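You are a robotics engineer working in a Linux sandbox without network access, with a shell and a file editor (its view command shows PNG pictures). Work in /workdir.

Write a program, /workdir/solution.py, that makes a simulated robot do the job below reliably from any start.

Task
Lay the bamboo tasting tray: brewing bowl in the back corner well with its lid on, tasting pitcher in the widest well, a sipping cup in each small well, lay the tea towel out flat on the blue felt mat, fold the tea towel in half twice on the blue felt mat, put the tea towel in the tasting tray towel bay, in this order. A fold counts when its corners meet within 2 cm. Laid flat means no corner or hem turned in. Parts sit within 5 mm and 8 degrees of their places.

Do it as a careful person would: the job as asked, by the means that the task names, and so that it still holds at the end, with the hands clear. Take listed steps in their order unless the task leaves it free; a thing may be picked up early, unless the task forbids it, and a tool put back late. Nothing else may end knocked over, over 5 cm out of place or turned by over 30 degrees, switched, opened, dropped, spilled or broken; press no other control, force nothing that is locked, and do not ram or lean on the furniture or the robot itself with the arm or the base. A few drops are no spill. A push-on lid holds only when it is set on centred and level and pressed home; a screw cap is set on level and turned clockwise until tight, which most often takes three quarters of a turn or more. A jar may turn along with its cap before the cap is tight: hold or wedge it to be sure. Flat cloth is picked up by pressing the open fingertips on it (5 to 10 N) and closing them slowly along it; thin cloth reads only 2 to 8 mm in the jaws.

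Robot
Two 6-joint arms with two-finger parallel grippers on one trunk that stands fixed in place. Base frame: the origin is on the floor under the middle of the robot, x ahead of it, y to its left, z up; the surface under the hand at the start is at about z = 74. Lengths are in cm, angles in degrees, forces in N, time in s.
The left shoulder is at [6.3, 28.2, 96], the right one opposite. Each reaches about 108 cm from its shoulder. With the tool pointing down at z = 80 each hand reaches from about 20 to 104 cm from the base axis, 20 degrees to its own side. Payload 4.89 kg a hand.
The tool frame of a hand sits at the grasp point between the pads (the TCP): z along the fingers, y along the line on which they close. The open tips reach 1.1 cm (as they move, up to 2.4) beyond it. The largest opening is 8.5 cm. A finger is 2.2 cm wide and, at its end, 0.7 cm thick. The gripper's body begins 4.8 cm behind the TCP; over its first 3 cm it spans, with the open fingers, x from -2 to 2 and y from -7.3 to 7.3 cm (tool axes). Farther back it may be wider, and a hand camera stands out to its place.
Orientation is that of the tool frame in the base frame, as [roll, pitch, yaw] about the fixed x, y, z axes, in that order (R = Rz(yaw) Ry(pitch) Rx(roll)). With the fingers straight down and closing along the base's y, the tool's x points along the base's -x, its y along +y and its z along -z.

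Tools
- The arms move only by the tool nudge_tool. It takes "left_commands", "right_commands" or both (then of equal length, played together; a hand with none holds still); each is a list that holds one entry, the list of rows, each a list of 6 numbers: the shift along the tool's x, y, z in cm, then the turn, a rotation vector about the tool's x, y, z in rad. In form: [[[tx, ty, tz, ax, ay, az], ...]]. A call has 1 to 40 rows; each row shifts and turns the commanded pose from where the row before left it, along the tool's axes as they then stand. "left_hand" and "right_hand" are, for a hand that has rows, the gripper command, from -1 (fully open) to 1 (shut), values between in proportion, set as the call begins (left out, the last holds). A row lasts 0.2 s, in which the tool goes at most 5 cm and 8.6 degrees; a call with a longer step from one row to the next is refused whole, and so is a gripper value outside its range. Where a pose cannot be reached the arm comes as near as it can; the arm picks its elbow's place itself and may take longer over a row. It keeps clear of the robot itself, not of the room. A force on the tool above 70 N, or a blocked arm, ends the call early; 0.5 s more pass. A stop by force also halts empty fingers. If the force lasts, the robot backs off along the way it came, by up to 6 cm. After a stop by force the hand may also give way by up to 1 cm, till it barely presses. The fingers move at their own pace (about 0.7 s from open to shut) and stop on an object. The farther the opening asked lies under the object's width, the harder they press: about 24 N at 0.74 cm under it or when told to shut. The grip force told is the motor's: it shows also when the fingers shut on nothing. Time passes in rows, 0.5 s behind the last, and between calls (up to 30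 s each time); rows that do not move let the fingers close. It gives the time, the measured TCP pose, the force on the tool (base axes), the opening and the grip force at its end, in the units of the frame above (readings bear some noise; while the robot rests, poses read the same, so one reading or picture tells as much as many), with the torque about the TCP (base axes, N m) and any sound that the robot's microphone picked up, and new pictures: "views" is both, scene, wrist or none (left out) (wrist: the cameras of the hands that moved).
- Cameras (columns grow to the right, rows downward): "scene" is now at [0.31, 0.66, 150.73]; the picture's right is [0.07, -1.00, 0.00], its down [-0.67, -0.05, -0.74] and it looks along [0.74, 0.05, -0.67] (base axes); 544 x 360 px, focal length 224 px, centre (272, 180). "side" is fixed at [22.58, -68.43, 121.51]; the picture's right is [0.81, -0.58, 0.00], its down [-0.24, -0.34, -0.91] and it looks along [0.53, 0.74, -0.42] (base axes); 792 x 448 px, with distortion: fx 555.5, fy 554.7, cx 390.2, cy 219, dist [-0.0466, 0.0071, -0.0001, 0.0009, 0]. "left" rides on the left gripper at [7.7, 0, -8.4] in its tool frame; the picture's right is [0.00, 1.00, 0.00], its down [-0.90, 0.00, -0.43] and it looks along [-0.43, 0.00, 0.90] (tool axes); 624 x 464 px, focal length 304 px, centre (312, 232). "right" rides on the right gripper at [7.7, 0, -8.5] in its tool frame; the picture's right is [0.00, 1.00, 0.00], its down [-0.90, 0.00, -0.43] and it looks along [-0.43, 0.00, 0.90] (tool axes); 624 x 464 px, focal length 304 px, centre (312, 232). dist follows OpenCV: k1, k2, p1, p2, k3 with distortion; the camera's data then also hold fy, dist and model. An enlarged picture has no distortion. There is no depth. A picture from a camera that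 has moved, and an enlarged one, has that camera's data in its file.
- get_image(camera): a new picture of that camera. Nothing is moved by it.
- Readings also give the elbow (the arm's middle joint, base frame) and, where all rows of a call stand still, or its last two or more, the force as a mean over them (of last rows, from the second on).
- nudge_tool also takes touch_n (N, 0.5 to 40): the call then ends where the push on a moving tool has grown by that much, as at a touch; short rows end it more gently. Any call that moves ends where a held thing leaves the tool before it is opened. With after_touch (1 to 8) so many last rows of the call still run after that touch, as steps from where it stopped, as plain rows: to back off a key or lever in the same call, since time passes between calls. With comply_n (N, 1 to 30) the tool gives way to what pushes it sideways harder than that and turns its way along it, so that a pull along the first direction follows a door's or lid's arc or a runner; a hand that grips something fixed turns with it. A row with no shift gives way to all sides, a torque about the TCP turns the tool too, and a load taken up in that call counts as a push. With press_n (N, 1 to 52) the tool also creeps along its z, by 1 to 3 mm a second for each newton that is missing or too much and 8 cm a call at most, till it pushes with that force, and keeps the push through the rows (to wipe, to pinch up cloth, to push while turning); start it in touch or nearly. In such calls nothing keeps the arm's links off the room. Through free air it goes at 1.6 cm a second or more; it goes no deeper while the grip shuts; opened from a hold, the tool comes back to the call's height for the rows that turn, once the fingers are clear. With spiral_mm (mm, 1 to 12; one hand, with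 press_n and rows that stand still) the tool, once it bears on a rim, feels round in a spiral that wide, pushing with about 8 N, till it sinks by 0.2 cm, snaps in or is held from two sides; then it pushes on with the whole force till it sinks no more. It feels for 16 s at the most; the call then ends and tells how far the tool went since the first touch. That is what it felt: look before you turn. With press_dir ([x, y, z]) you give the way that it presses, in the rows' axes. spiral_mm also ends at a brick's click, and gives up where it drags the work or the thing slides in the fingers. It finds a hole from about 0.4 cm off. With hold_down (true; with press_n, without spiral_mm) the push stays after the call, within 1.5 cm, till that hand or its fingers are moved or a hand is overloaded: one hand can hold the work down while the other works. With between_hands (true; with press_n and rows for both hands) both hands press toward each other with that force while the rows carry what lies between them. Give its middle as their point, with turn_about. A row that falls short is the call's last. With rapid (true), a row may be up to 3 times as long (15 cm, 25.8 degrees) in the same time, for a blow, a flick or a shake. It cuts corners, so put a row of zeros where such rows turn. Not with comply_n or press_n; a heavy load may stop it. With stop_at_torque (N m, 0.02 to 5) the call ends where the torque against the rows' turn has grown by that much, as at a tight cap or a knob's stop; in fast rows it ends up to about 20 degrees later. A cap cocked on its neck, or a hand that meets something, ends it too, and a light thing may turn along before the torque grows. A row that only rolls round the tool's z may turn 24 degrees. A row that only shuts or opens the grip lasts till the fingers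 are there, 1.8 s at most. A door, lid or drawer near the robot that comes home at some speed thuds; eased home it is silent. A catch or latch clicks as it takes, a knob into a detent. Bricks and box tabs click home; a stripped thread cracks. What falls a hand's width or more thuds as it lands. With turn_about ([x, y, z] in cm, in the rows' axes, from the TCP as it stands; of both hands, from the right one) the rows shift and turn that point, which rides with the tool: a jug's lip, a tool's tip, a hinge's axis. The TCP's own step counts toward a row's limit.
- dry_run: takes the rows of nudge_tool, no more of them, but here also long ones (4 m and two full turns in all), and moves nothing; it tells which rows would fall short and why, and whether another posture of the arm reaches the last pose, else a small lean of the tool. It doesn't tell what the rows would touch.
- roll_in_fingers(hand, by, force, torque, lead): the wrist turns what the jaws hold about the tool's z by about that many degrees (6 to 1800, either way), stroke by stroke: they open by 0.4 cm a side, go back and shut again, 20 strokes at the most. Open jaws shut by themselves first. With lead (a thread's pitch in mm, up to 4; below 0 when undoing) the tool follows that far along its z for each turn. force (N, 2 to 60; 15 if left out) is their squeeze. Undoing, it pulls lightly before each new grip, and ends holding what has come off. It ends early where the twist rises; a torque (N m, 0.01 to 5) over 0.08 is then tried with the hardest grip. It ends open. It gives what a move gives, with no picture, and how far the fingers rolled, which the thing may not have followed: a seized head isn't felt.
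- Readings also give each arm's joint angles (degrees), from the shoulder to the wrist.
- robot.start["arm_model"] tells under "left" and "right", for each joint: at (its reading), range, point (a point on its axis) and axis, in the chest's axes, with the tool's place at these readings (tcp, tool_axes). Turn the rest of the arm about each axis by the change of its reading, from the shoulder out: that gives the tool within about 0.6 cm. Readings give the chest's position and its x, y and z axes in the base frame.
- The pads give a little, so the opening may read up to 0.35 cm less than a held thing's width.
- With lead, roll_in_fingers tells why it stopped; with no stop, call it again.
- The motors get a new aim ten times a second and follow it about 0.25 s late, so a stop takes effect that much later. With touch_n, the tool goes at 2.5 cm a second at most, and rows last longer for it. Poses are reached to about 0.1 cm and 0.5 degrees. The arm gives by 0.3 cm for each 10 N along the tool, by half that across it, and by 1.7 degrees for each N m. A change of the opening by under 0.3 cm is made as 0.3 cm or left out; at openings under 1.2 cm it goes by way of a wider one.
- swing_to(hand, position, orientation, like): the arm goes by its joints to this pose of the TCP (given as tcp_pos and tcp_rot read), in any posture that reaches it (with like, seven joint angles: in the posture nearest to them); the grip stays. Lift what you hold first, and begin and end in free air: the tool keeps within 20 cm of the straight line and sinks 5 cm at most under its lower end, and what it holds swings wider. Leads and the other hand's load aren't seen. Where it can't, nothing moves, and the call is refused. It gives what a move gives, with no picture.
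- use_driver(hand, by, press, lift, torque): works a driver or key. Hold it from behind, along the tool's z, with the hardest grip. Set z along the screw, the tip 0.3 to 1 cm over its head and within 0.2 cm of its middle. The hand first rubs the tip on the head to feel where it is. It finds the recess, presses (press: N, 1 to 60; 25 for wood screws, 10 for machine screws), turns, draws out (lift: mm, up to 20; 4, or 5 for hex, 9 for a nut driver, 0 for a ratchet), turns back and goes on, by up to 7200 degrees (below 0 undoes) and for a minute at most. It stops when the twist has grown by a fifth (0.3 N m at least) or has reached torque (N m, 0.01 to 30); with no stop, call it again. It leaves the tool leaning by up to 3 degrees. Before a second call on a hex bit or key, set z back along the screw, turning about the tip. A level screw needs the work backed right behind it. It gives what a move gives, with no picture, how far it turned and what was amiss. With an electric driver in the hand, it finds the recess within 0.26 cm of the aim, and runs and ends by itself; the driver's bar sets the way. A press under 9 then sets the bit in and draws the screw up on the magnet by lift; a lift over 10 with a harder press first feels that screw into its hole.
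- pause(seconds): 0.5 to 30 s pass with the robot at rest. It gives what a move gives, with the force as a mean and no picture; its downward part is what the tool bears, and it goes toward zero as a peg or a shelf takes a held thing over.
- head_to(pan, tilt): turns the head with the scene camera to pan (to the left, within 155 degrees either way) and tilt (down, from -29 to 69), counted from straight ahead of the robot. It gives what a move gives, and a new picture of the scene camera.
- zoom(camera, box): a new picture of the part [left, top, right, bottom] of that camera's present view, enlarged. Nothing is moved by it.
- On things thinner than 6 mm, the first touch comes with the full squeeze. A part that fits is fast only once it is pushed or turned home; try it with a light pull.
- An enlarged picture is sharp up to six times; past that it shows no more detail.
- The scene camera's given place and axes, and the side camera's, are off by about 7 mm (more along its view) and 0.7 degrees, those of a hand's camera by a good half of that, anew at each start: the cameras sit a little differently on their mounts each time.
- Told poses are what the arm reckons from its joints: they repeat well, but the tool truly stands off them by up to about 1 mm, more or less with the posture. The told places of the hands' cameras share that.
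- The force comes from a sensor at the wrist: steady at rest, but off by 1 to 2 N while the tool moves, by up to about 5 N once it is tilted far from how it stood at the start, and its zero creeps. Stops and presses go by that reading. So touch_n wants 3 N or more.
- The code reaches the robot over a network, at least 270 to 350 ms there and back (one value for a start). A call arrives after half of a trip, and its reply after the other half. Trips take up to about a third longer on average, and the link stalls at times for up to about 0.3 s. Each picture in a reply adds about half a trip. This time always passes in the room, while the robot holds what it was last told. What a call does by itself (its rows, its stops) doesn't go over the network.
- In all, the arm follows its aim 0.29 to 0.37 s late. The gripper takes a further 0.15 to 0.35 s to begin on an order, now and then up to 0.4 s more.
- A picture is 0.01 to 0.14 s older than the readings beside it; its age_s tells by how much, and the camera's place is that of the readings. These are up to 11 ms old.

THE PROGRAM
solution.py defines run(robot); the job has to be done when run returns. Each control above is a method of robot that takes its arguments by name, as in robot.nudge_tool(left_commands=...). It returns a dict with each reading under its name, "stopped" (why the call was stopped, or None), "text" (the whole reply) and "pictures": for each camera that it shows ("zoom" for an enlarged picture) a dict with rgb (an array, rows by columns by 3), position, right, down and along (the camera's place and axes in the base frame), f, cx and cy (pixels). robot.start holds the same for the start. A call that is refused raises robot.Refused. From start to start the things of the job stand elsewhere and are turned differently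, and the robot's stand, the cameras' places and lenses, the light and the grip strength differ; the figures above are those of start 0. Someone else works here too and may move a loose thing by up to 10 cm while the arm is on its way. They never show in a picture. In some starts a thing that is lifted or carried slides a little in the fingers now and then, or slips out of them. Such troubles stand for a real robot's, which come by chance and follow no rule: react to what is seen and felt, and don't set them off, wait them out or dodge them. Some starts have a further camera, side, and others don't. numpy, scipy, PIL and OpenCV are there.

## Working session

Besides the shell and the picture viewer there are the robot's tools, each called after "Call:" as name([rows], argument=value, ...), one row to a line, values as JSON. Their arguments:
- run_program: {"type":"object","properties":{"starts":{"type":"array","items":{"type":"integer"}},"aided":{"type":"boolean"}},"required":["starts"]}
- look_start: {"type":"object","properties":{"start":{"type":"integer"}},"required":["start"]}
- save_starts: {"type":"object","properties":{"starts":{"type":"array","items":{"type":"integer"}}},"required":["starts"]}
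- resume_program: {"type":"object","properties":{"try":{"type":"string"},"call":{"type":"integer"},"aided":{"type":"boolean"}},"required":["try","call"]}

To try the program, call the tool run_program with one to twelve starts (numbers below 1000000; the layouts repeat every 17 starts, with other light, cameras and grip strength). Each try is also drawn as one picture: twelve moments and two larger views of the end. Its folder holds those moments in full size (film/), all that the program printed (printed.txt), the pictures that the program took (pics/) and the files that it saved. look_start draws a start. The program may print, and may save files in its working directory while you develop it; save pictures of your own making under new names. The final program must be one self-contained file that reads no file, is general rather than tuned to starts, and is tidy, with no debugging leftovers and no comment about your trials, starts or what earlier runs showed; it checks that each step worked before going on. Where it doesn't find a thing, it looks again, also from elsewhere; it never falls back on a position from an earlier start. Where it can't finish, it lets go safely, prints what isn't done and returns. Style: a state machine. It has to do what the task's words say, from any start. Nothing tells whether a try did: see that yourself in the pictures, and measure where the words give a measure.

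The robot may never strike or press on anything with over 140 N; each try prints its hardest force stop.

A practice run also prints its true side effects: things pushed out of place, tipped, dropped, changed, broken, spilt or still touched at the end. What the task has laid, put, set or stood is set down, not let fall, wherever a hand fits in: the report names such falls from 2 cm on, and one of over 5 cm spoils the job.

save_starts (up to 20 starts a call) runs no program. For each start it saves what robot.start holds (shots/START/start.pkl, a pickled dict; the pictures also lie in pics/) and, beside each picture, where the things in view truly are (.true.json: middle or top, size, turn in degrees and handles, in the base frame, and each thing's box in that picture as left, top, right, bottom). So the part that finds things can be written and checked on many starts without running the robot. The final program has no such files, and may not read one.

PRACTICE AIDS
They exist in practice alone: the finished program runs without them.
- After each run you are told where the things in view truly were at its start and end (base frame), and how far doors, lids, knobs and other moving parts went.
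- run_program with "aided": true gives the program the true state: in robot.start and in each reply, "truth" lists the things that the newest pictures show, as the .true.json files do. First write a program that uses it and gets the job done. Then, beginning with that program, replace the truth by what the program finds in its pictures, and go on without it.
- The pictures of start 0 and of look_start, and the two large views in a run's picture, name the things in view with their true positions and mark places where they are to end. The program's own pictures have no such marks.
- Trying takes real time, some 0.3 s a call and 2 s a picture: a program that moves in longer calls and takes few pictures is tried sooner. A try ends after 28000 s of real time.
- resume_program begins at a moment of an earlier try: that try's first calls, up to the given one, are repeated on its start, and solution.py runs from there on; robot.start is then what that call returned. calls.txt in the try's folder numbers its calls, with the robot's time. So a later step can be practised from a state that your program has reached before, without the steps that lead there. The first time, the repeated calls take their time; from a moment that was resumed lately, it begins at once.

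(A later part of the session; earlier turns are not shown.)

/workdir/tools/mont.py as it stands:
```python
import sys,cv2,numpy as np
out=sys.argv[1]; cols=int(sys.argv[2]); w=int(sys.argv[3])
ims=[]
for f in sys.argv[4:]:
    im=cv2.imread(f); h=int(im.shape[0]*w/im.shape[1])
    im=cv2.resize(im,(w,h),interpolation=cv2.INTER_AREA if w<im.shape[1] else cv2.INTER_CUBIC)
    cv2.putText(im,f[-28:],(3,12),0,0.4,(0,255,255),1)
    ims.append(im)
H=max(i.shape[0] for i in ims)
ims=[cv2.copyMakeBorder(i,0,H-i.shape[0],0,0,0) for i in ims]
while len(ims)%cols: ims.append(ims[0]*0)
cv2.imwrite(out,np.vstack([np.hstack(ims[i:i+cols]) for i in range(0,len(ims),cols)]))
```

View /workdir/out/m1.png

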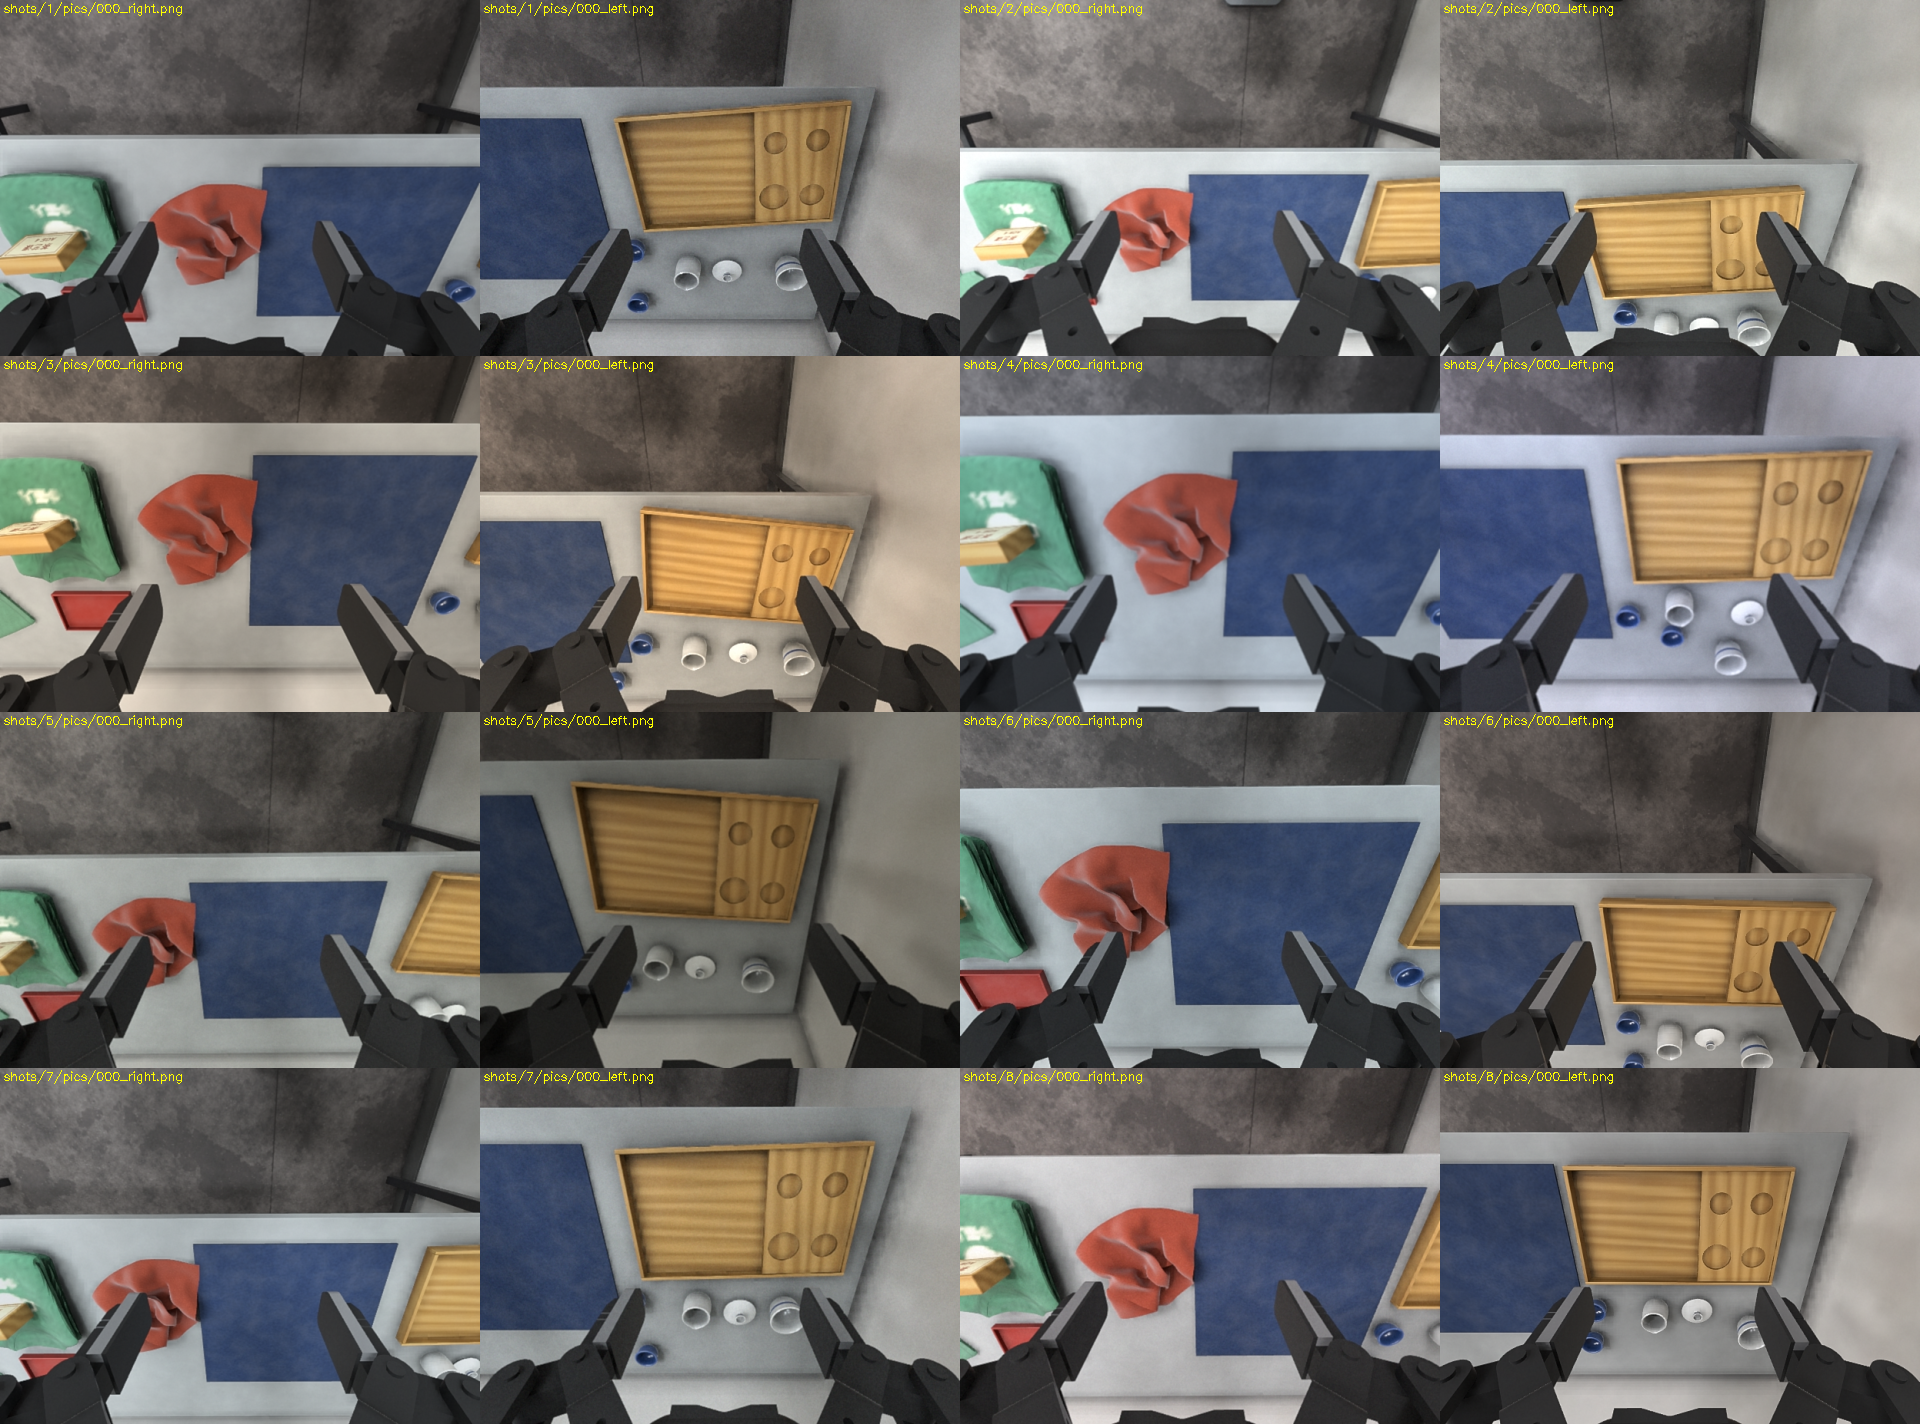

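View /workdir/out/m2.png

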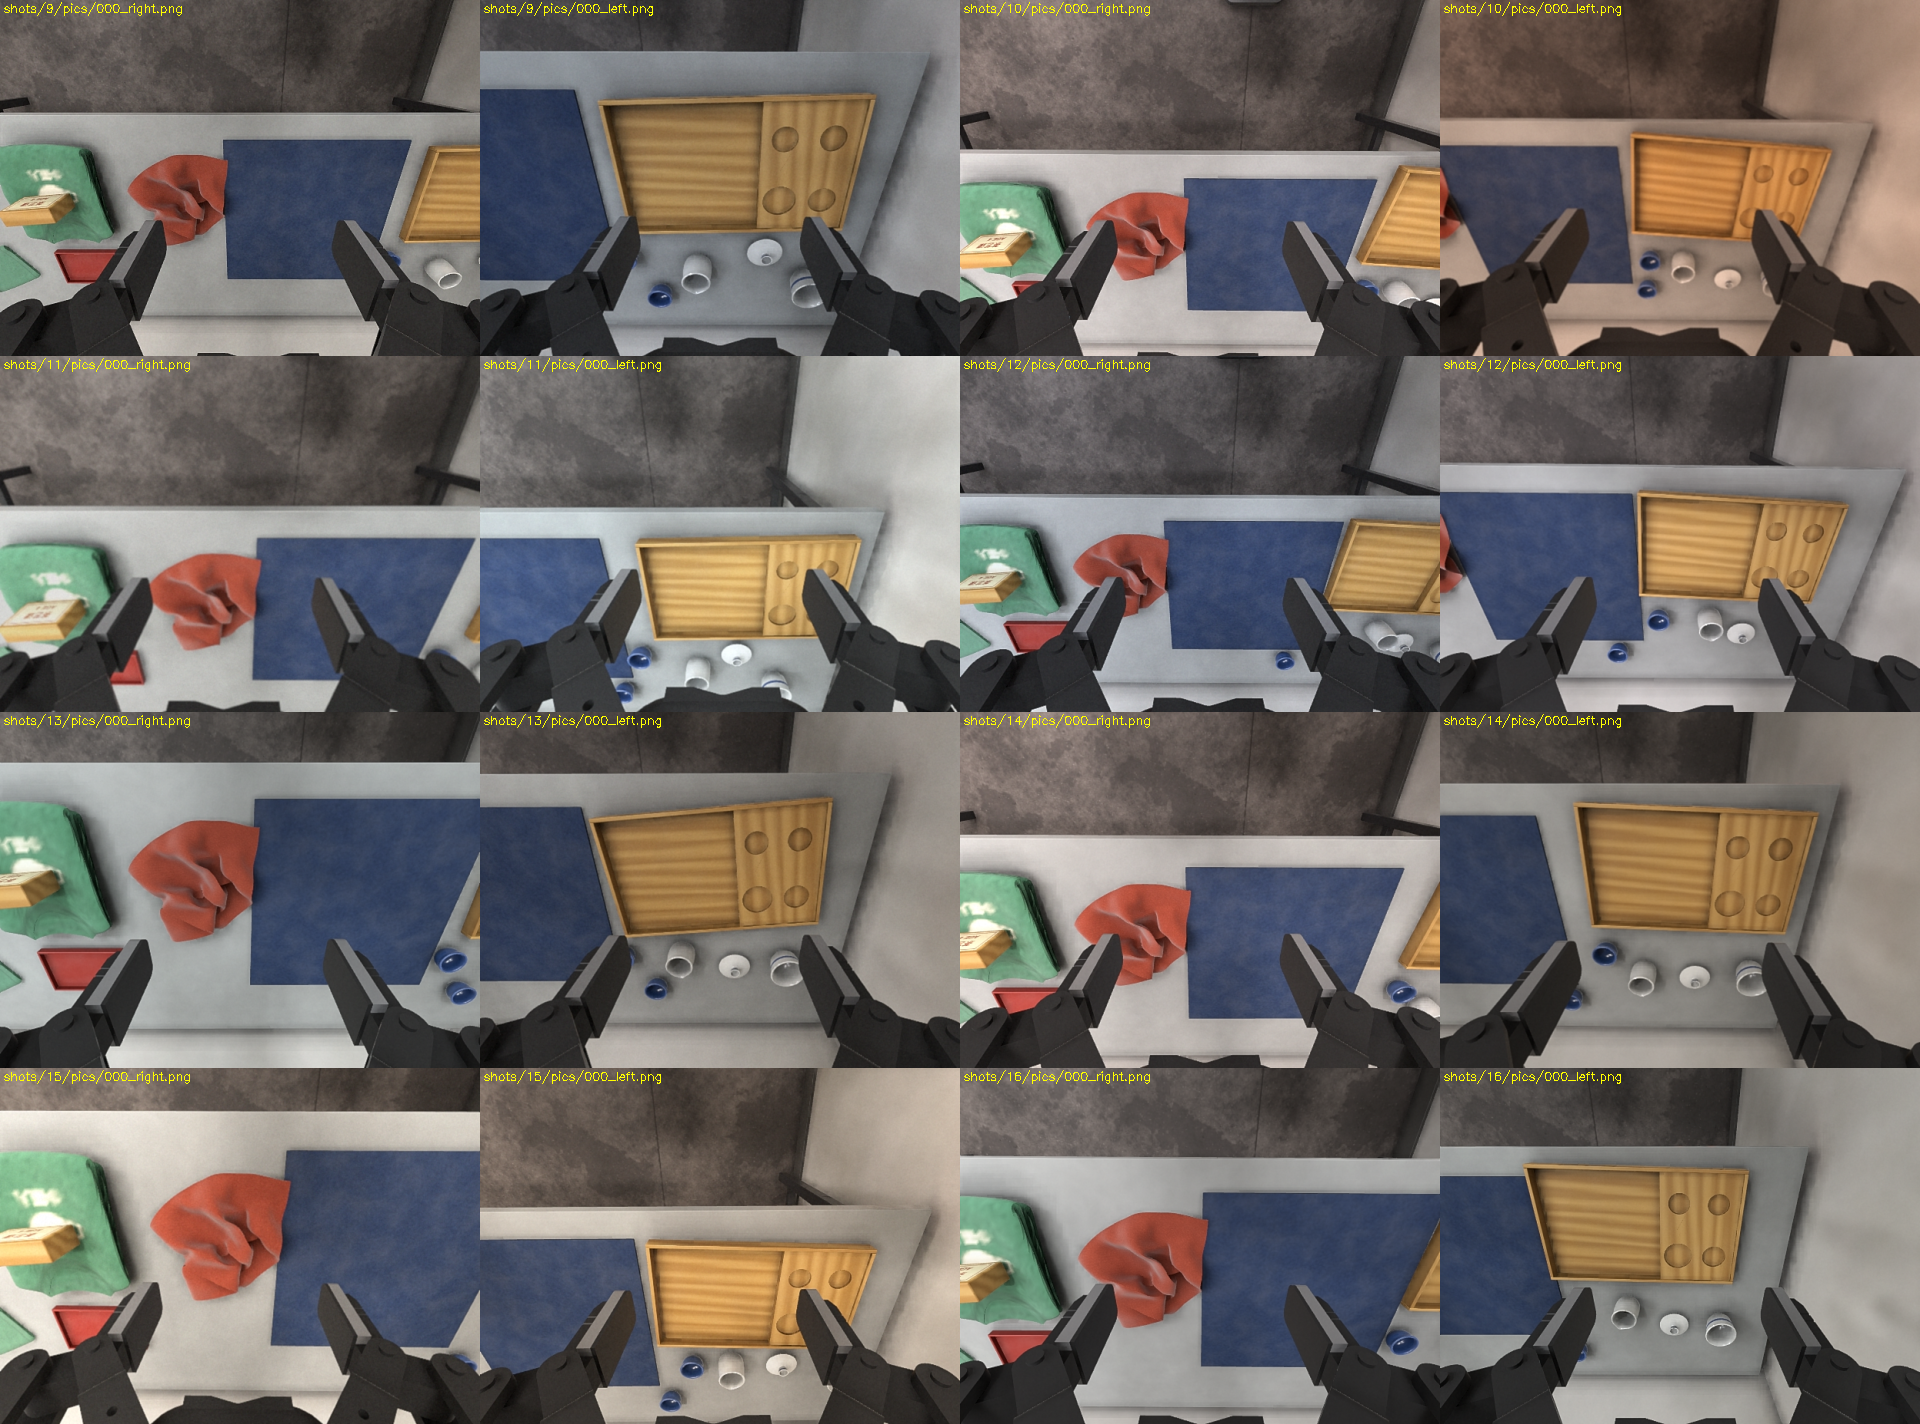

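```bash
cd /workdir; mkdir -p dev; cat > dev/base.py <<'E'
import time, pickle
import numpy as np, cv2
from scipy.spatial.transform import Rotation as Rot

def rpy2R(r): return Rot.from_euler('xyz', r, degrees=True).as_matrix()
def Rz(a): return Rot.from_euler('z', a, degrees=True).as_matrix()
def Ry(a): return Rot.from_euler('y', a, degrees=True).as_matrix()
def Rx(a): return Rot.from_euler('x', a, degrees=True).as_matrix()
DOWN = np.diag([-1., 1., -1.])
def down(yaw=0., tilt=0., az=0.):
    """tool down, turned by yaw; then the fingers lean by tilt towards azimuth az"""
    return Rz(az) @ Ry(-tilt) @ Rz(-az) @ Rz(yaw) @ DOWN

class B:
    def __init__(s, robot):
        s.r = robot; s.last = robot.start; s.n = 0; s.t0 = time.time()
    def pos(s, h): return np.array(s.last[h + '_tcp_pos'], float)
    def rot(s, h): return rpy2R(s.last[h + '_tcp_rot'])
    def width(s, h): return s.last[h + '_grip_width']
    def rows(s, h, path, step, n=None, astep=8.0):
        p, R = s.pos(h), s.rot(h); out = []
        for k, (q, Q) in enumerate(path):
            q = p if q is None else np.array(q, float); Q = R if Q is None else Q
            rv = Rot.from_matrix(R.T @ Q).as_rotvec()
            m = max(1, int(np.ceil(np.linalg.norm(q - p) / step)), int(np.ceil(np.degrees(np.linalg.norm(rv)) / astep)))
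            if n: m = n[k]
            d = (q - p) / m
            for i in range(m):
                out.append([float(v) for v in (*(R.T @ d), *(rv / m))]); R = R @ Rot.from_rotvec(rv / m).as_matrix()
            p = q
        return out
    def count(s, h, path, step, astep=8.0):
        p, R = s.pos(h), s.rot(h); out = []
        for q, Q in path:
            q = p if q is None else np.array(q, float); Q = R if Q is None else Q
            rv = Rot.from_matrix(R.T @ Q).as_rotvec()
            out.append(max(1, int(np.ceil(np.linalg.norm(q - p) / step)), int(np.ceil(np.degrees(np.linalg.norm(rv)) / astep))))
            p, R = q, Q
        return out
    def go(s, step=4.5, grip=None, tail=0, astep=8.0, **kw):
        paths = {h: kw.pop(h) for h in ('left', 'right') if h in kw}
        paths = {h: (v if isinstance(v, list) else [v]) for h, v in paths.items()}
        n = np.max([s.count(h, v, step, astep) for h, v in paths.items()], axis=0).tolist()
        rows = {h: s.rows(h, v, step, n) + [[0.] * 6] * tail for h, v in paths.items()}
        N = len(next(iter(rows.values())))
        for i in range(0, N, 40):
            a = dict(kw)
            if i + 40 < N: a.pop('views', None)
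            for h in rows:
                a[h + '_commands'] = [rows[h][i:i + 40]]
                if grip is not None and i == 0:
                    g = grip[h] if isinstance(grip, dict) else grip
                    if g is not None: a[h + '_hand'] = float(np.clip(1 - 2 * g / 8.5, -1, 1))
            s.last = s.r.nudge_tool(**a)
            s.log(list(rows))
            if s.last['stopped']: break
        return s.last
    def log(s, hs):
        L = s.last; s.n += 1
        print(f"[{s.n} t={L['time_s']} real={time.time()-s.t0:.0f}]", *[f"{h[0]} {L[h+'_tcp_pos']} {L[h+'_tcp_rot']} F{L[h+'_ft_force']} w={L[h+'_grip_width']} g={L[h+'_finger_force']}" for h in hs], L['stopped'] or '')
        s.truth(L)
    def truth(s, L):
        for t in L.get('truth') or []:
            if t['name'] == 'tea towel':
                s.tw = t; print('    towel', {k: v for k, v in t.items() if k not in ('name', 'box', 'corners')})
    def pic(s, cam, name=None):
        r = s.r.get_image(camera=cam); s.truth(r)
        p = r['pictures'][cam]
        if name:
            pickle.dump((p, {k: v for k, v in r.items() if k != 'pictures'}), open(name + '.pkl', 'wb'))
        return p
    def zoom(s, cam, box, name=None):
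        r = s.r.zoom(camera=cam, box=[int(v) for v in box]); s.truth(r)
        p = r['pictures']['zoom']
        if name:
            pickle.dump((p, {k: v for k, v in r.items() if k != 'pictures'}), open(name + '.pkl', 'wb'))
        return p
def project(p, X):
    d = np.asarray(X, float) - p['position']
    z = d @ p['along']
    return np.stack([p['cx'] + p['f'] * (d @ p['right']) / z, p['cy'] + p['f'] * (d @ p['down']) / z], -1)
E
cat > dev/e1.py <<'E'
def run(robot):
    b = B(robot)
    r = b.go(left=([72, 40, 90], down(0, -25)), right=([78, -30, 92], down(0, -25)), views='wrist')
    print(r['text']); print(r.keys())
    b.pic('left', 'tray1'); b.pic('right', 'towel1')
    p = b.zoom('left', [156, 116, 468, 348], 'tray1z'); print({k: (v if k != 'rgb' else v.shape) for k, v in p.items()})
    p = b.zoom('right', [156, 116, 468, 348], 'towel1z')
    b.go(left=([88, 32, 88], down(0, 0)))
    b.pic('left', 'things1')
    b.go(left=([80, 32, 84], down(0, 20)))
    p = b.pic('left', 'things2')
    for t in robot.start['truth']:
        if t['name'] in ('brewing bowl', 'tasting pitcher', 'sipping cup', 'brewing bowl lid'):
            u, v = project(p, t['centre'])
            try: b.zoom('left', [u - 52, v - 39, u + 52, v + 39], 'z_' + t['name'].replace(' ', '_'))
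            except robot.Refused as e: print(e)
    print(robot.dry_run(left_commands=[b.rows('left', [([104, 16, 80], down(0, 0))], 400, astep=300)])['text'])
    print(robot.head_to(pan=0, tilt=45)['text'])
    b.zoom('scene', [170, 110, 400, 250], 'scenez')
E
cat dev/base.py dev/e1.py > solution.py
```

```text
(no output)
```

Call:
run_program(starts=[0], aided=true)

```text
start 0: the program ran to its end; ended at 14 s after 17 calls; force stops 0; side effects: none; picture: runs/002_start0/film.png
truly, at the start (base frame, cm): bamboo tasting tray middle [73.7, 30.3, 75.1], turned -91.0 degrees; brewing bowl middle [91.9, 48.8, 76.4], turned -7.0 degrees; tasting pitcher middle [90.9, 25.2, 76.4], turned -3.0 degrees; sipping cup middle [91.5, 16.2, 75.4], turned 2.0 degrees; sipping cup middle [104.1, 18.1, 75.4], turned -13.0 degrees; brewing bowl lid middle [96.8, 34.3, 75.3], turned 4.0 degrees; tea towel middle [77.4, -31.9, 75.4], its own corners [[80.0, -33.5, 74.1], [85.5, -37.3, 74.1], [72.6, -39.1, 74.1], [66.9, -22.2, 74.7]], 37% lying open; blue felt mat top [81.0, -5.5, 74.4], turned -90.0 degrees; tasting tray towel bay top [73.6, 23.5, 74.6], turned -91.0 degrees; bamboo size sign middle [74.0, -56.0, 80.9], turned -85.0 degrees
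truly, at the end (base frame, cm): bamboo tasting tray middle [73.7, 30.3, 75.1], turned -91.0 degrees; brewing bowl middle [91.9, 48.8, 76.4], turned -7.0 degrees; tasting pitcher middle [90.9, 25.2, 76.4], turned -3.0 degrees; sipping cup middle [91.5, 16.2, 75.4], turned 2.0 degrees; sipping cup middle [104.1, 18.1, 75.4], turned -13.0 degrees; brewing bowl lid middle [96.8, 34.3, 75.3], turned 4.0 degrees; tea towel middle [77.4, -31.9, 75.4], its own corners [[80.0, -33.5, 74.1], [85.5, -37.3, 74.1], [72.6, -39.1, 74.1], [66.9, -22.2, 74.7]], 37% lying open; blue felt mat top [81.0, -5.5, 74.4], turned -90.0 degrees; tasting tray towel bay top [73.6, 23.5, 74.6], turned -91.0 degrees; bamboo size sign middle [74.0, -56.0, 80.9], turned -85.0 degrees; folded green t-shirt middle [74.3, -55.7, 77.1], turned -89.0 degrees; folded green t-shirt middle [75.4, -56.4, 75.0], turned -91.0 degrees; lacquer tray middle [94.5, -55.0, 74.6], turned -90.0 degrees
ners': [[80.0, -33.5, 74.1], [85.5, -37.3, 74.1], [72.6, -39.1, 74.1], [66.9, -22.2, 74.7]], 'lies_open': 0.37}
[3 t=8.3 real=16] l [79.96, 32.02, 84.02] [179.9, 20.2, 179.7] F[0.4, 0.1, 0.5] w=8.53 g=0.0 
    towel {'centre': [77.4, -31.9, 75.4], 'top_z': 78.1, 'own_corners': [[80.0, -33.5, 74.1], [85.5, -37.3, 74.1], [72.6, -39.1, 74.1], [66.9, -22.2, 74.7]], 'lies_open': 0.37}
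    towel {'centre': [77.4, -31.9, 75.4], 'top_z': 78.1, 'own_corners': [[80.0, -33.5, 74.1], [85.5, -37.3, 74.1], [72.6, -39.1, 74.1], [66.9, -22.2, 74.7]], 'lies_open': 0.37}
    towel {'centre': [77.4, -31.9, 75.4], 'top_z': 78.1, 'own_corners': [[80.0, -33.5, 74.1], [85.5, -37.3, 74.1], [72.6, -39.1, 74.1], [66.9, -22.2, 74.7]], 'lies_open': 0.37}
    towel {'centre': [77.4, -31.9, 75.4], 'top_z': 78.1, 'own_corners': [[80.0, -33.5, 74.1], [85.5, -37.3, 74.1], [72.6, -39.1, 74.1], [66.9, -22.2, 74.7]], 'lies_open': 0.37}
    towel {'centre': [77.4, -31.9, 75.4], 'top_z': 78.1, 'own_corners': [[80.0, -33.5, 74.1], [85.5, -37.3, 74.1], [72.6, -39.1, 74.1], [66.9, -22.2, 74.7]], 'lies_open': 0.37}
    towel {'centre': [77.4, -31.9, 75.4], 'top_z': 78.1, 'own_corners': [[80.0, -33.5, 74.1], [85.5, -37.3, 74.1], [72.6, -39.1, 74.1], [66.9, -22.2, 74.7]], 'lies_open': 0.37}
    towel {'centre': [77.4, -31.9, 75.4], 'top_z': 78.1, 'own_corners': [[80.0, -33.5, 74.1], [85.5, -37.3, 74.1], [72.6, -39.1, 74.1], [66.9, -22.2, 74.7]], 'lies_open': 0.37}
left hand would fall short: row 1 (row 1: joint 3 at its end (1 is at the shoulder); short by 7.5 cm and 5.0 degrees; no clear posture reaches the last pose from here)
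time_s: 13.1
left_tcp_pos: [79.99, 32.01, 84.02]
left_tcp_rot: [179.9, 20.1, 179.7]
left_ft_force: [0.3, 0.4, 0.4]
left_moment: [-0.04, 0.08, -0.01]
left_grip_width: 8.53
left_finger_force: 0.0
left_joint angles: [-3.0, 38.3, 0.0, 93.3, 151.7, 89.0, -3.1]
left_elbow: [32.29, 42.7, 129.31]
right_tcp_pos: [77.99, -29.96, 92.0]
right_tcp_rot: [-179.9, -24.9, -179.9]
right_ft_force: [-0.2, -1.2, 0.6]
right_moment: [0.17, -0.09, -0.09]
right_grip_width: 8.53
right_finger_force: 0.0
right_joint angles: [-0.9, 52.8, 0.0, 42.3, 70.2, 90.5, -0.9]
right_elbow: [39.91, -41.81, 121.72]
chest position: [-0.02, 0.01, 95.99]
chest axes: [[1.0, 0.0, 0.0], [0.0, 1.0, 0.0], [0.0, 0.0, 1.0]]
head pan, tilt: [0.1, 45.0]
    towel {'centre': [77.4, -31.9, 75.4], 'top_z': 78.1, 'own_corners': [[80.0, -33.5, 74.1], [85.5, -37.3, 74.1], [72.6, -39.1, 74.1], [66.9, -22.2, 74.7]], 'lies_open': 0.37}
```

```bash
cd /workdir; ls -R runs/002_start0; cat runs/002_start0/calls.txt | cut -c1-200; head -40 runs/002_start0/printed.txt | cut -c1-600
```

```text
runs/002_start0:
calls.txt
film
film.png
pics
printed.txt
scenez.pkl
solution.py
things1.pkl
things2.pkl
towel1.pkl
towel1z.pkl
tray1.pkl
tray1z.pkl
z_brewing_bowl.pkl
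z_brewing_bowl_lid.pkl
z_sipping_cup.pkl
z_tasting_pitcher.pkl

runs/002_start0/film:
00_0s.png
01_0s.png
02_6s.png
03_6s.png
04_6s.png
05_11s.png
06_11s.png
07_13s.png
08_13s.png
09_13s.png
10_14s.png
11_14s.png

runs/002_start0/pics:
000_left.json
000_left.png
000_right.json
000_right.png
000_scene.json
000_scene.png
000_side.json
000_side.png
001_left.json
001_left.png
001_right.json
001_right.png
002_left.json
002_left.png
003_right.json
003_right.png
004_zoom.json
004_zoom.png
005_zoom.json
005_zoom.png
008_left.json
008_left.png
010_left.json
010_left.png
011_zoom.json
011_zoom.png
012_zoom.json
012_zoom.png
013_zoom.json
013_zoom.png
014_zoom.json
014_zoom.png
015_zoom.json
015_zoom.png
018_scene.json
018_scene.png
019_zoom.json
019_zoom.png
1 1.9 s nudge_tool
2 2.6 s get_image
3 3.1 s get_image
4 3.6 s zoom
5 4.1 s zoom
6 6.2 s nudge_tool
7 6.5 s get_image
8 8.3 s nudge_tool
9 8.6 s get_image
10 9.2 s zoom
11 9.7 s zoom
12 10.2 s zoom
13 10.7 s zoom
14 11.2 s zoom
15 11.7 s dry_run
16 13.1 s head_to
17 13.6 s zoom
[1 t=1.9 real=4] l [72.01, 40.01, 90.01] [-179.8, -24.7, 180.0] F[-0.3, 1.0, 0.3] w=8.53 g=0.0 r [77.99, -29.95, 92.06] [-180.0, -24.9, -179.9] F[0.9, -1.2, 0.2] w=8.53 g=0.0 
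    towel {'centre': [77.4, -31.9, 75.4], 'top_z': 78.1, 'own_corners': [[80.0, -33.5, 74.1], [85.5, -37.3, 74.1], [72.6, -39.1, 74.1], [66.9, -22.2, 74.7]], 'lies_open': 0.37}
time_s: 1.9
left_tcp_pos: [72.01, 40.01, 90.01]
left_tcp_rot: [-179.8, -24.7, 180.0]
left_ft_force: [-0.3, 1.0, 0.3]
left_moment: [-0.13, -0.09, 0.04]
left_grip_width: 8.53
left_finger_force: 0.0
left_joint angles: [-8.7, 41.9, 0.0, 65.2, 82.5, 93.4, -7.9]
left_elbow: [34.19, 45.61, 127.6]
right_tcp_pos: [77.99, -29.95, 92.06]
right_tcp_rot: [-180.0, -24.9, -179.9]
right_ft_force: [0.9, -1.2, 0.2]
right_moment: [0.13, 0.09, -0.08]
right_grip_width: 8.53
right_finger_force: 0.0
right_joint angles: [-0.9, 52.8, 0.0, 42.3, 70.2, 90.5, -0.9]
right_elbow: [39.89, -41.8, 121.7]
left joints allow a turn about the tool's z of: [160.0, -180.0]
right joints allow a turn about the tool's z of: [170.0, -170.0]
chest position: [-0.01, 0.02, 95.99]
chest axes: [[1.0, 0.0, -0.0001], [0.0, 1.0, -0.0001], [0.0001, 0.0001, 1.0]]
head pan, tilt: [4.3, 42.4]
dict_keys(['stopped', 'text', 'time_s', 'left_tcp_pos', 'left_tcp_rot', 'left_ft_force', 'left_moment', 'left_grip_width', 'left_finger_force', 'left_joint angles', 'left_elbow', 'right_tcp_pos', 'right_tcp_rot', 'right_ft_force', 'right_moment', 'right_grip_width', 'right_finger_force', 'right_joint angles', 'right_elbow', "left joints allow a turn about the tool's z of", "right joints allow a turn about the tool's z of", 'chest position', 'chest axes', 'head pan, tilt', 'truth', 'pictures'])
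    towel {'centre': [77.4, -31.9, 75.4], 'top_z': 78.1, 'own_corners': [[80.0, -33.5, 74.1], [85.5, -37.3, 74.1], [72.6, -39.1, 74.1], [66.9, -22.2, 74.7]], 'lies_open': 0.37}
    towel {'centre': [77.4, -31.9, 75.4], 'top_z': 78.1, 'own_corners': [[80.0, -33.5, 74.1], [85.5, -37.3, 74.1], [72.6, -39.1, 74.1], [66.9, -22.2, 74.7]], 'lies_open': 0.37}
    towel {'centre': [77.4, -31.9, 75.4], 'top_z': 78.1, 'own_corners': [[80.0, -33.5, 74.1], [85.5, -37.3, 74.1], [72.6, -39.1, 74.1], [66.9, -22.2, 74.7]], 'lies_open': 0.37}
{'position': array([ 68.47,  40.02, 100.86]), 'right': array([-0.001 ,  1.    , -0.0029]), 'down': array([0.9999, 0.001 , 0.0125]), 'along': array([ 0.0125, -0.0029, -0.9999]), 'f': 608.5, 'cx': 312.0, 'cy': 232.0, 'age_s': 0.047, 'rgb': (464, 624, 3)}
    towel {'centre': [77.4, -31.9, 75.4], 'top_z': 78.1, 'own_corners': [[80.0, -33.5, 74.1], [85.5, -37.3, 74.1], [72.6, -39.1, 74.1], [66.9, -22.2, 74.7]], 'lies_open': 0.37}
[2 t=6.2 real=12] l [87.98, 31.97, 87.84] [180.0, -0.4, -179.9] F[0.6, 0.0, -0.6] w=8.53 g=0.2 
    towel {'centre': [77.4, -31.9, 75.4], 'top_z': 78.1, 'own_corners': [[80.0, -33.5, 74.1], [85.5, -37.3, 74.1], [72.6, -39.1, 74.1], [66.9, -22.2, 74.7]], 'lies_open': 0.37}
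    towel {'centre': [77.4, -31.9, 75.4], 'top_z': 78.1, 'own_corners': [[80.0, -33.5, 74.1], [85.5, -37.3, 74.1], [72.6, -39.1, 74.1], [66.9, -22.2, 74.7]], 'lies_open': 0.37}
[3 t=8.3 real=16] l [79.96, 32.02, 84.02] [179.9, 20.2, 179.7] F[0.4, 0.1, 0.5] w=8.53 g=0.0 
    towel {'centre': [77.4, -31.9, 75.4], 'top_z': 78.1, 'own_corners': [[80.0, -33.5, 74.1], [85.5, -37.3, 74.1], [72.6, -39.1, 74.1], [66.9, -22.2, 74.7]], 'lies_open': 0.37}
    towel {'centre': [77.4, -31.9, 75.4], 'top_z': 78.1, 'own_corners': [[80.0, -33.5, 74.1], [85.5, -37.3, 74.1], [72.6, -39.1, 74.1], [66.9, -22.2, 74.7]], 'lies_open': 0.37}
    towel {'centre': [77.4, -31.9, 75.4], 'top_z': 78.1, 'own_corners': [[80.0, -33.5, 74.1], [85.5, -37.3, 74.1], [72.6, -39.1, 74.1], [66.9, -22.2, 74.7]], 'lies_open': 0.37}
    towel {'centre': [77.4, -31.9, 75.4], 'top_z': 78.1, 'own_corners': [[80.0, -33.5, 74.1], [85.5, -37.3, 74.1], [72.6, -39.1, 74.1], [66.9, -22.2, 74.7]], 'lies_open': 0.37}
    towel {'centre': [77.4, -31.9, 75.4], 'top_z': 78.1, 'own_corners': [[80.0, -33.5, 74.1], [85.5, -37.3, 74.1], [72.6, -39.1, 74.1], [66.9, -22.2, 74.7]], 'lies_open': 0.37}
    towel {'centre': [77.4, -31.9, 75.4], 'top_z': 78.1, 'own_corners': [[80.0, -33.5, 74.1], [85.5, -37.3, 74.1], [72.6, -39.1, 74.1], [66.9, -22.2, 74.7]], 'lies_open': 0.37}
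```

```bash
cd /workdir/runs/002_start0/pics; python3 /workdir/tools/mont.py /workdir/out/m.png 3 624 002_left.png 004_zoom.png 005_zoom.png 008_left.png 010_left.png 011_zoom.png 012_zoom.png 013_zoom.png 015_zoom.png; cat 011_zoom.json
```

```text
{"position": [69.8, 32.05, 89.26], "right": [0.0047, 1.0, 0.002], "down": [0.7007, -0.0047, 0.7134], "along": [0.7134, -0.002, -0.7007], "f": 1810.0, "cx": -913.4, "cy": -220.1, "age_s": 0.048}
```

View /workdir/out/m.png

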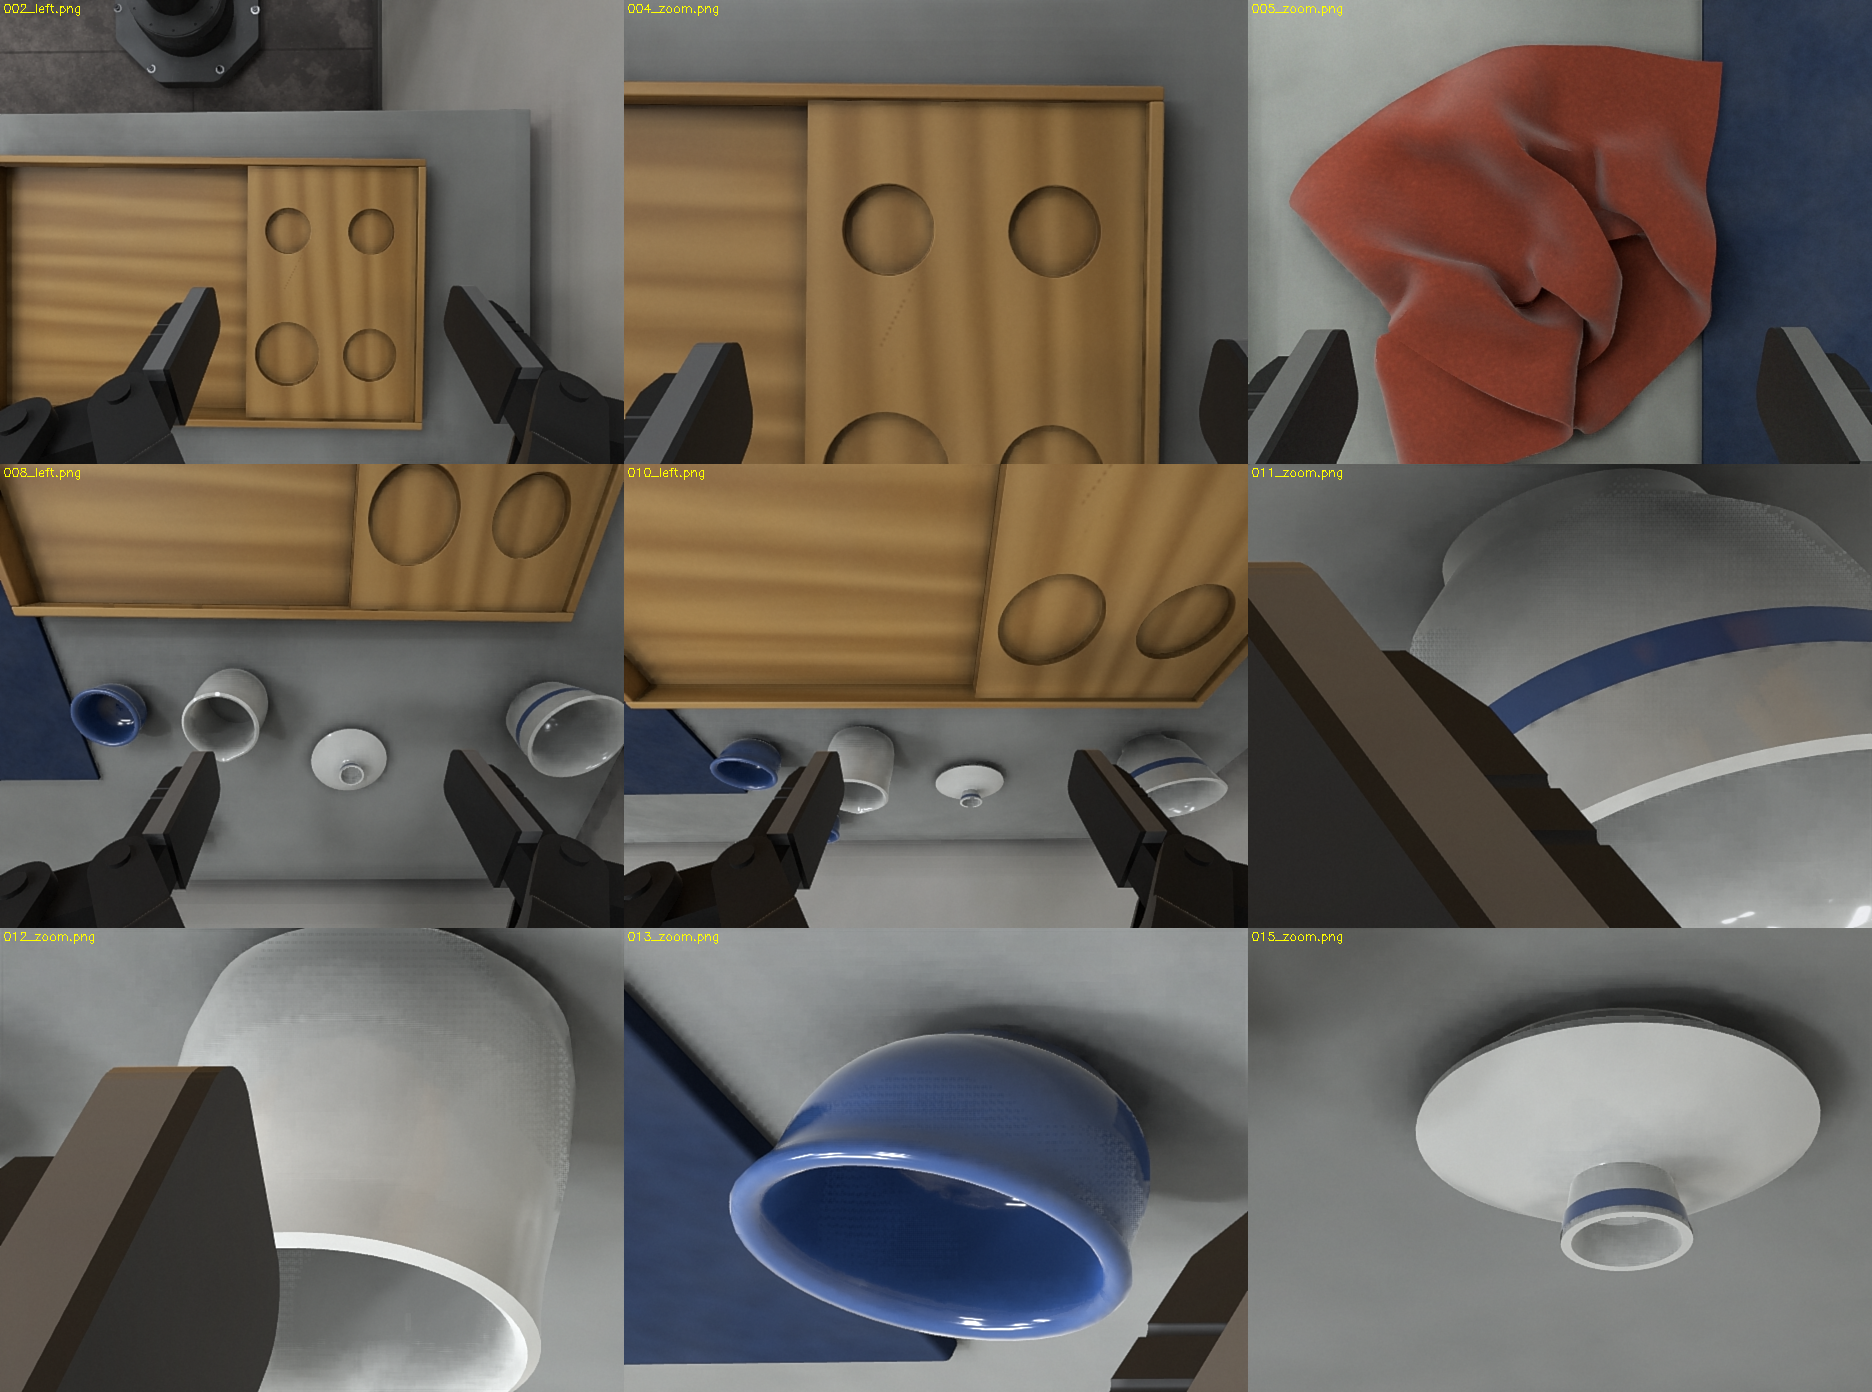

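View /workdir/runs/002_start0/film.png

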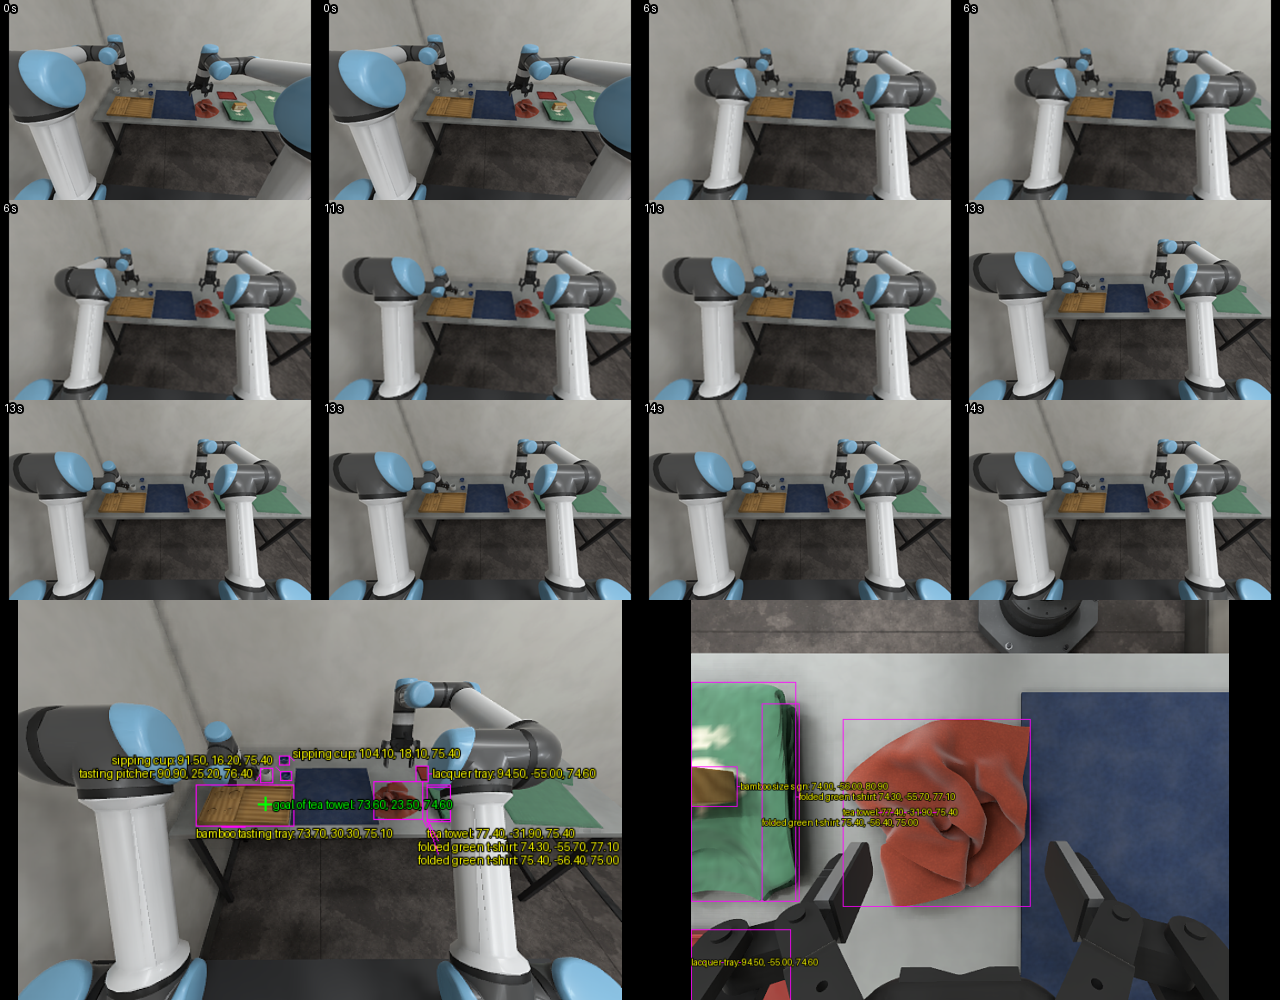

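```bash
cd /workdir; cat >> dev/base.py <<'E'
def ext(w):
    return 2.4 - 5.7 * (1 - np.sqrt(1 - ((w / 2 - .55) / 5.7) ** 2))
def look_R(eye, target, up=(0, 0, 1)):
    """tool pose whose camera is at eye and looks at target; camera side of the tool towards 'up'"""
    a = np.array(target, float) - eye; a /= np.linalg.norm(a)
    d = -np.array(up, float); d -= a * (d @ a); d /= np.linalg.norm(d)
    C = np.stack([np.cross(d, a), d, a], 1)
    T = np.array([[0, 1, 0], [-.903, 0, -.43], [-.43, 0, .903]]).T
    R = Rot.from_matrix(C @ T.T).as_matrix()
    return np.array(eye) - R @ [7.7, 0, -8.4], R
def pinch(b, h, xy, R, z=74.4, w=3.0, press=7, views=None):
    e = ext(w); ax = R[:, 2]
    tip = np.array([xy[0], xy[1], z])
    b.go(**{h: [(tip - ax * e + [0, 0, 6], R), (tip - ax * e + [0, 0, 1.0], R)]}, grip=w)
    pd = [float(v) for v in R.T @ [0, 0, -1]]
    b.go(**{h: (None, None)}, tail=5, press_n=press, press_dir=pd)
    print(b.last['text'][:200])
    b.go(**{h: (None, None)}, tail=5, press_n=press, press_dir=pd, grip=0)
    if views: b.pic(h)
E
cat > dev/e2.py <<'E'
def run(robot):
    b = B(robot)
    b.go(left=([62, 25, 100], down()), right=([68, -24, 88], down(45)))
    pinch(b, 'right', [68.6, -23.8], down(45), z=74.5, views=True)
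    b.go(right=([68.6, -23.8, 82], None), step=1.5)
    b.pic('right')
    b.go(right=([72, -26, 112], None), step=2.5)
    b.pic('side')
    b.go(right=([72, -8, 122], down(45)), step=2.5, tail=5)
    robot.head_to(pan=-5, tilt=35)
    b.zoom('scene', [212, 130, 332, 250]); b.pic('side')
    p, R = look_R([66, 30, 104], [72, -8, 100])
    print(p, R)
    r = robot.dry_run(left_commands=[b.rows('left', [(p, R)], 400, astep=300)]); print(r['text'])
    R = down(0, 65, -90) @ Rz(0)
    b.go(left=([68, 22, 100], down(-90, 60, -90)))
    b.pic('left')
E
cat dev/base.py dev/e2.py > solution.py
```

```text
(no output)
```

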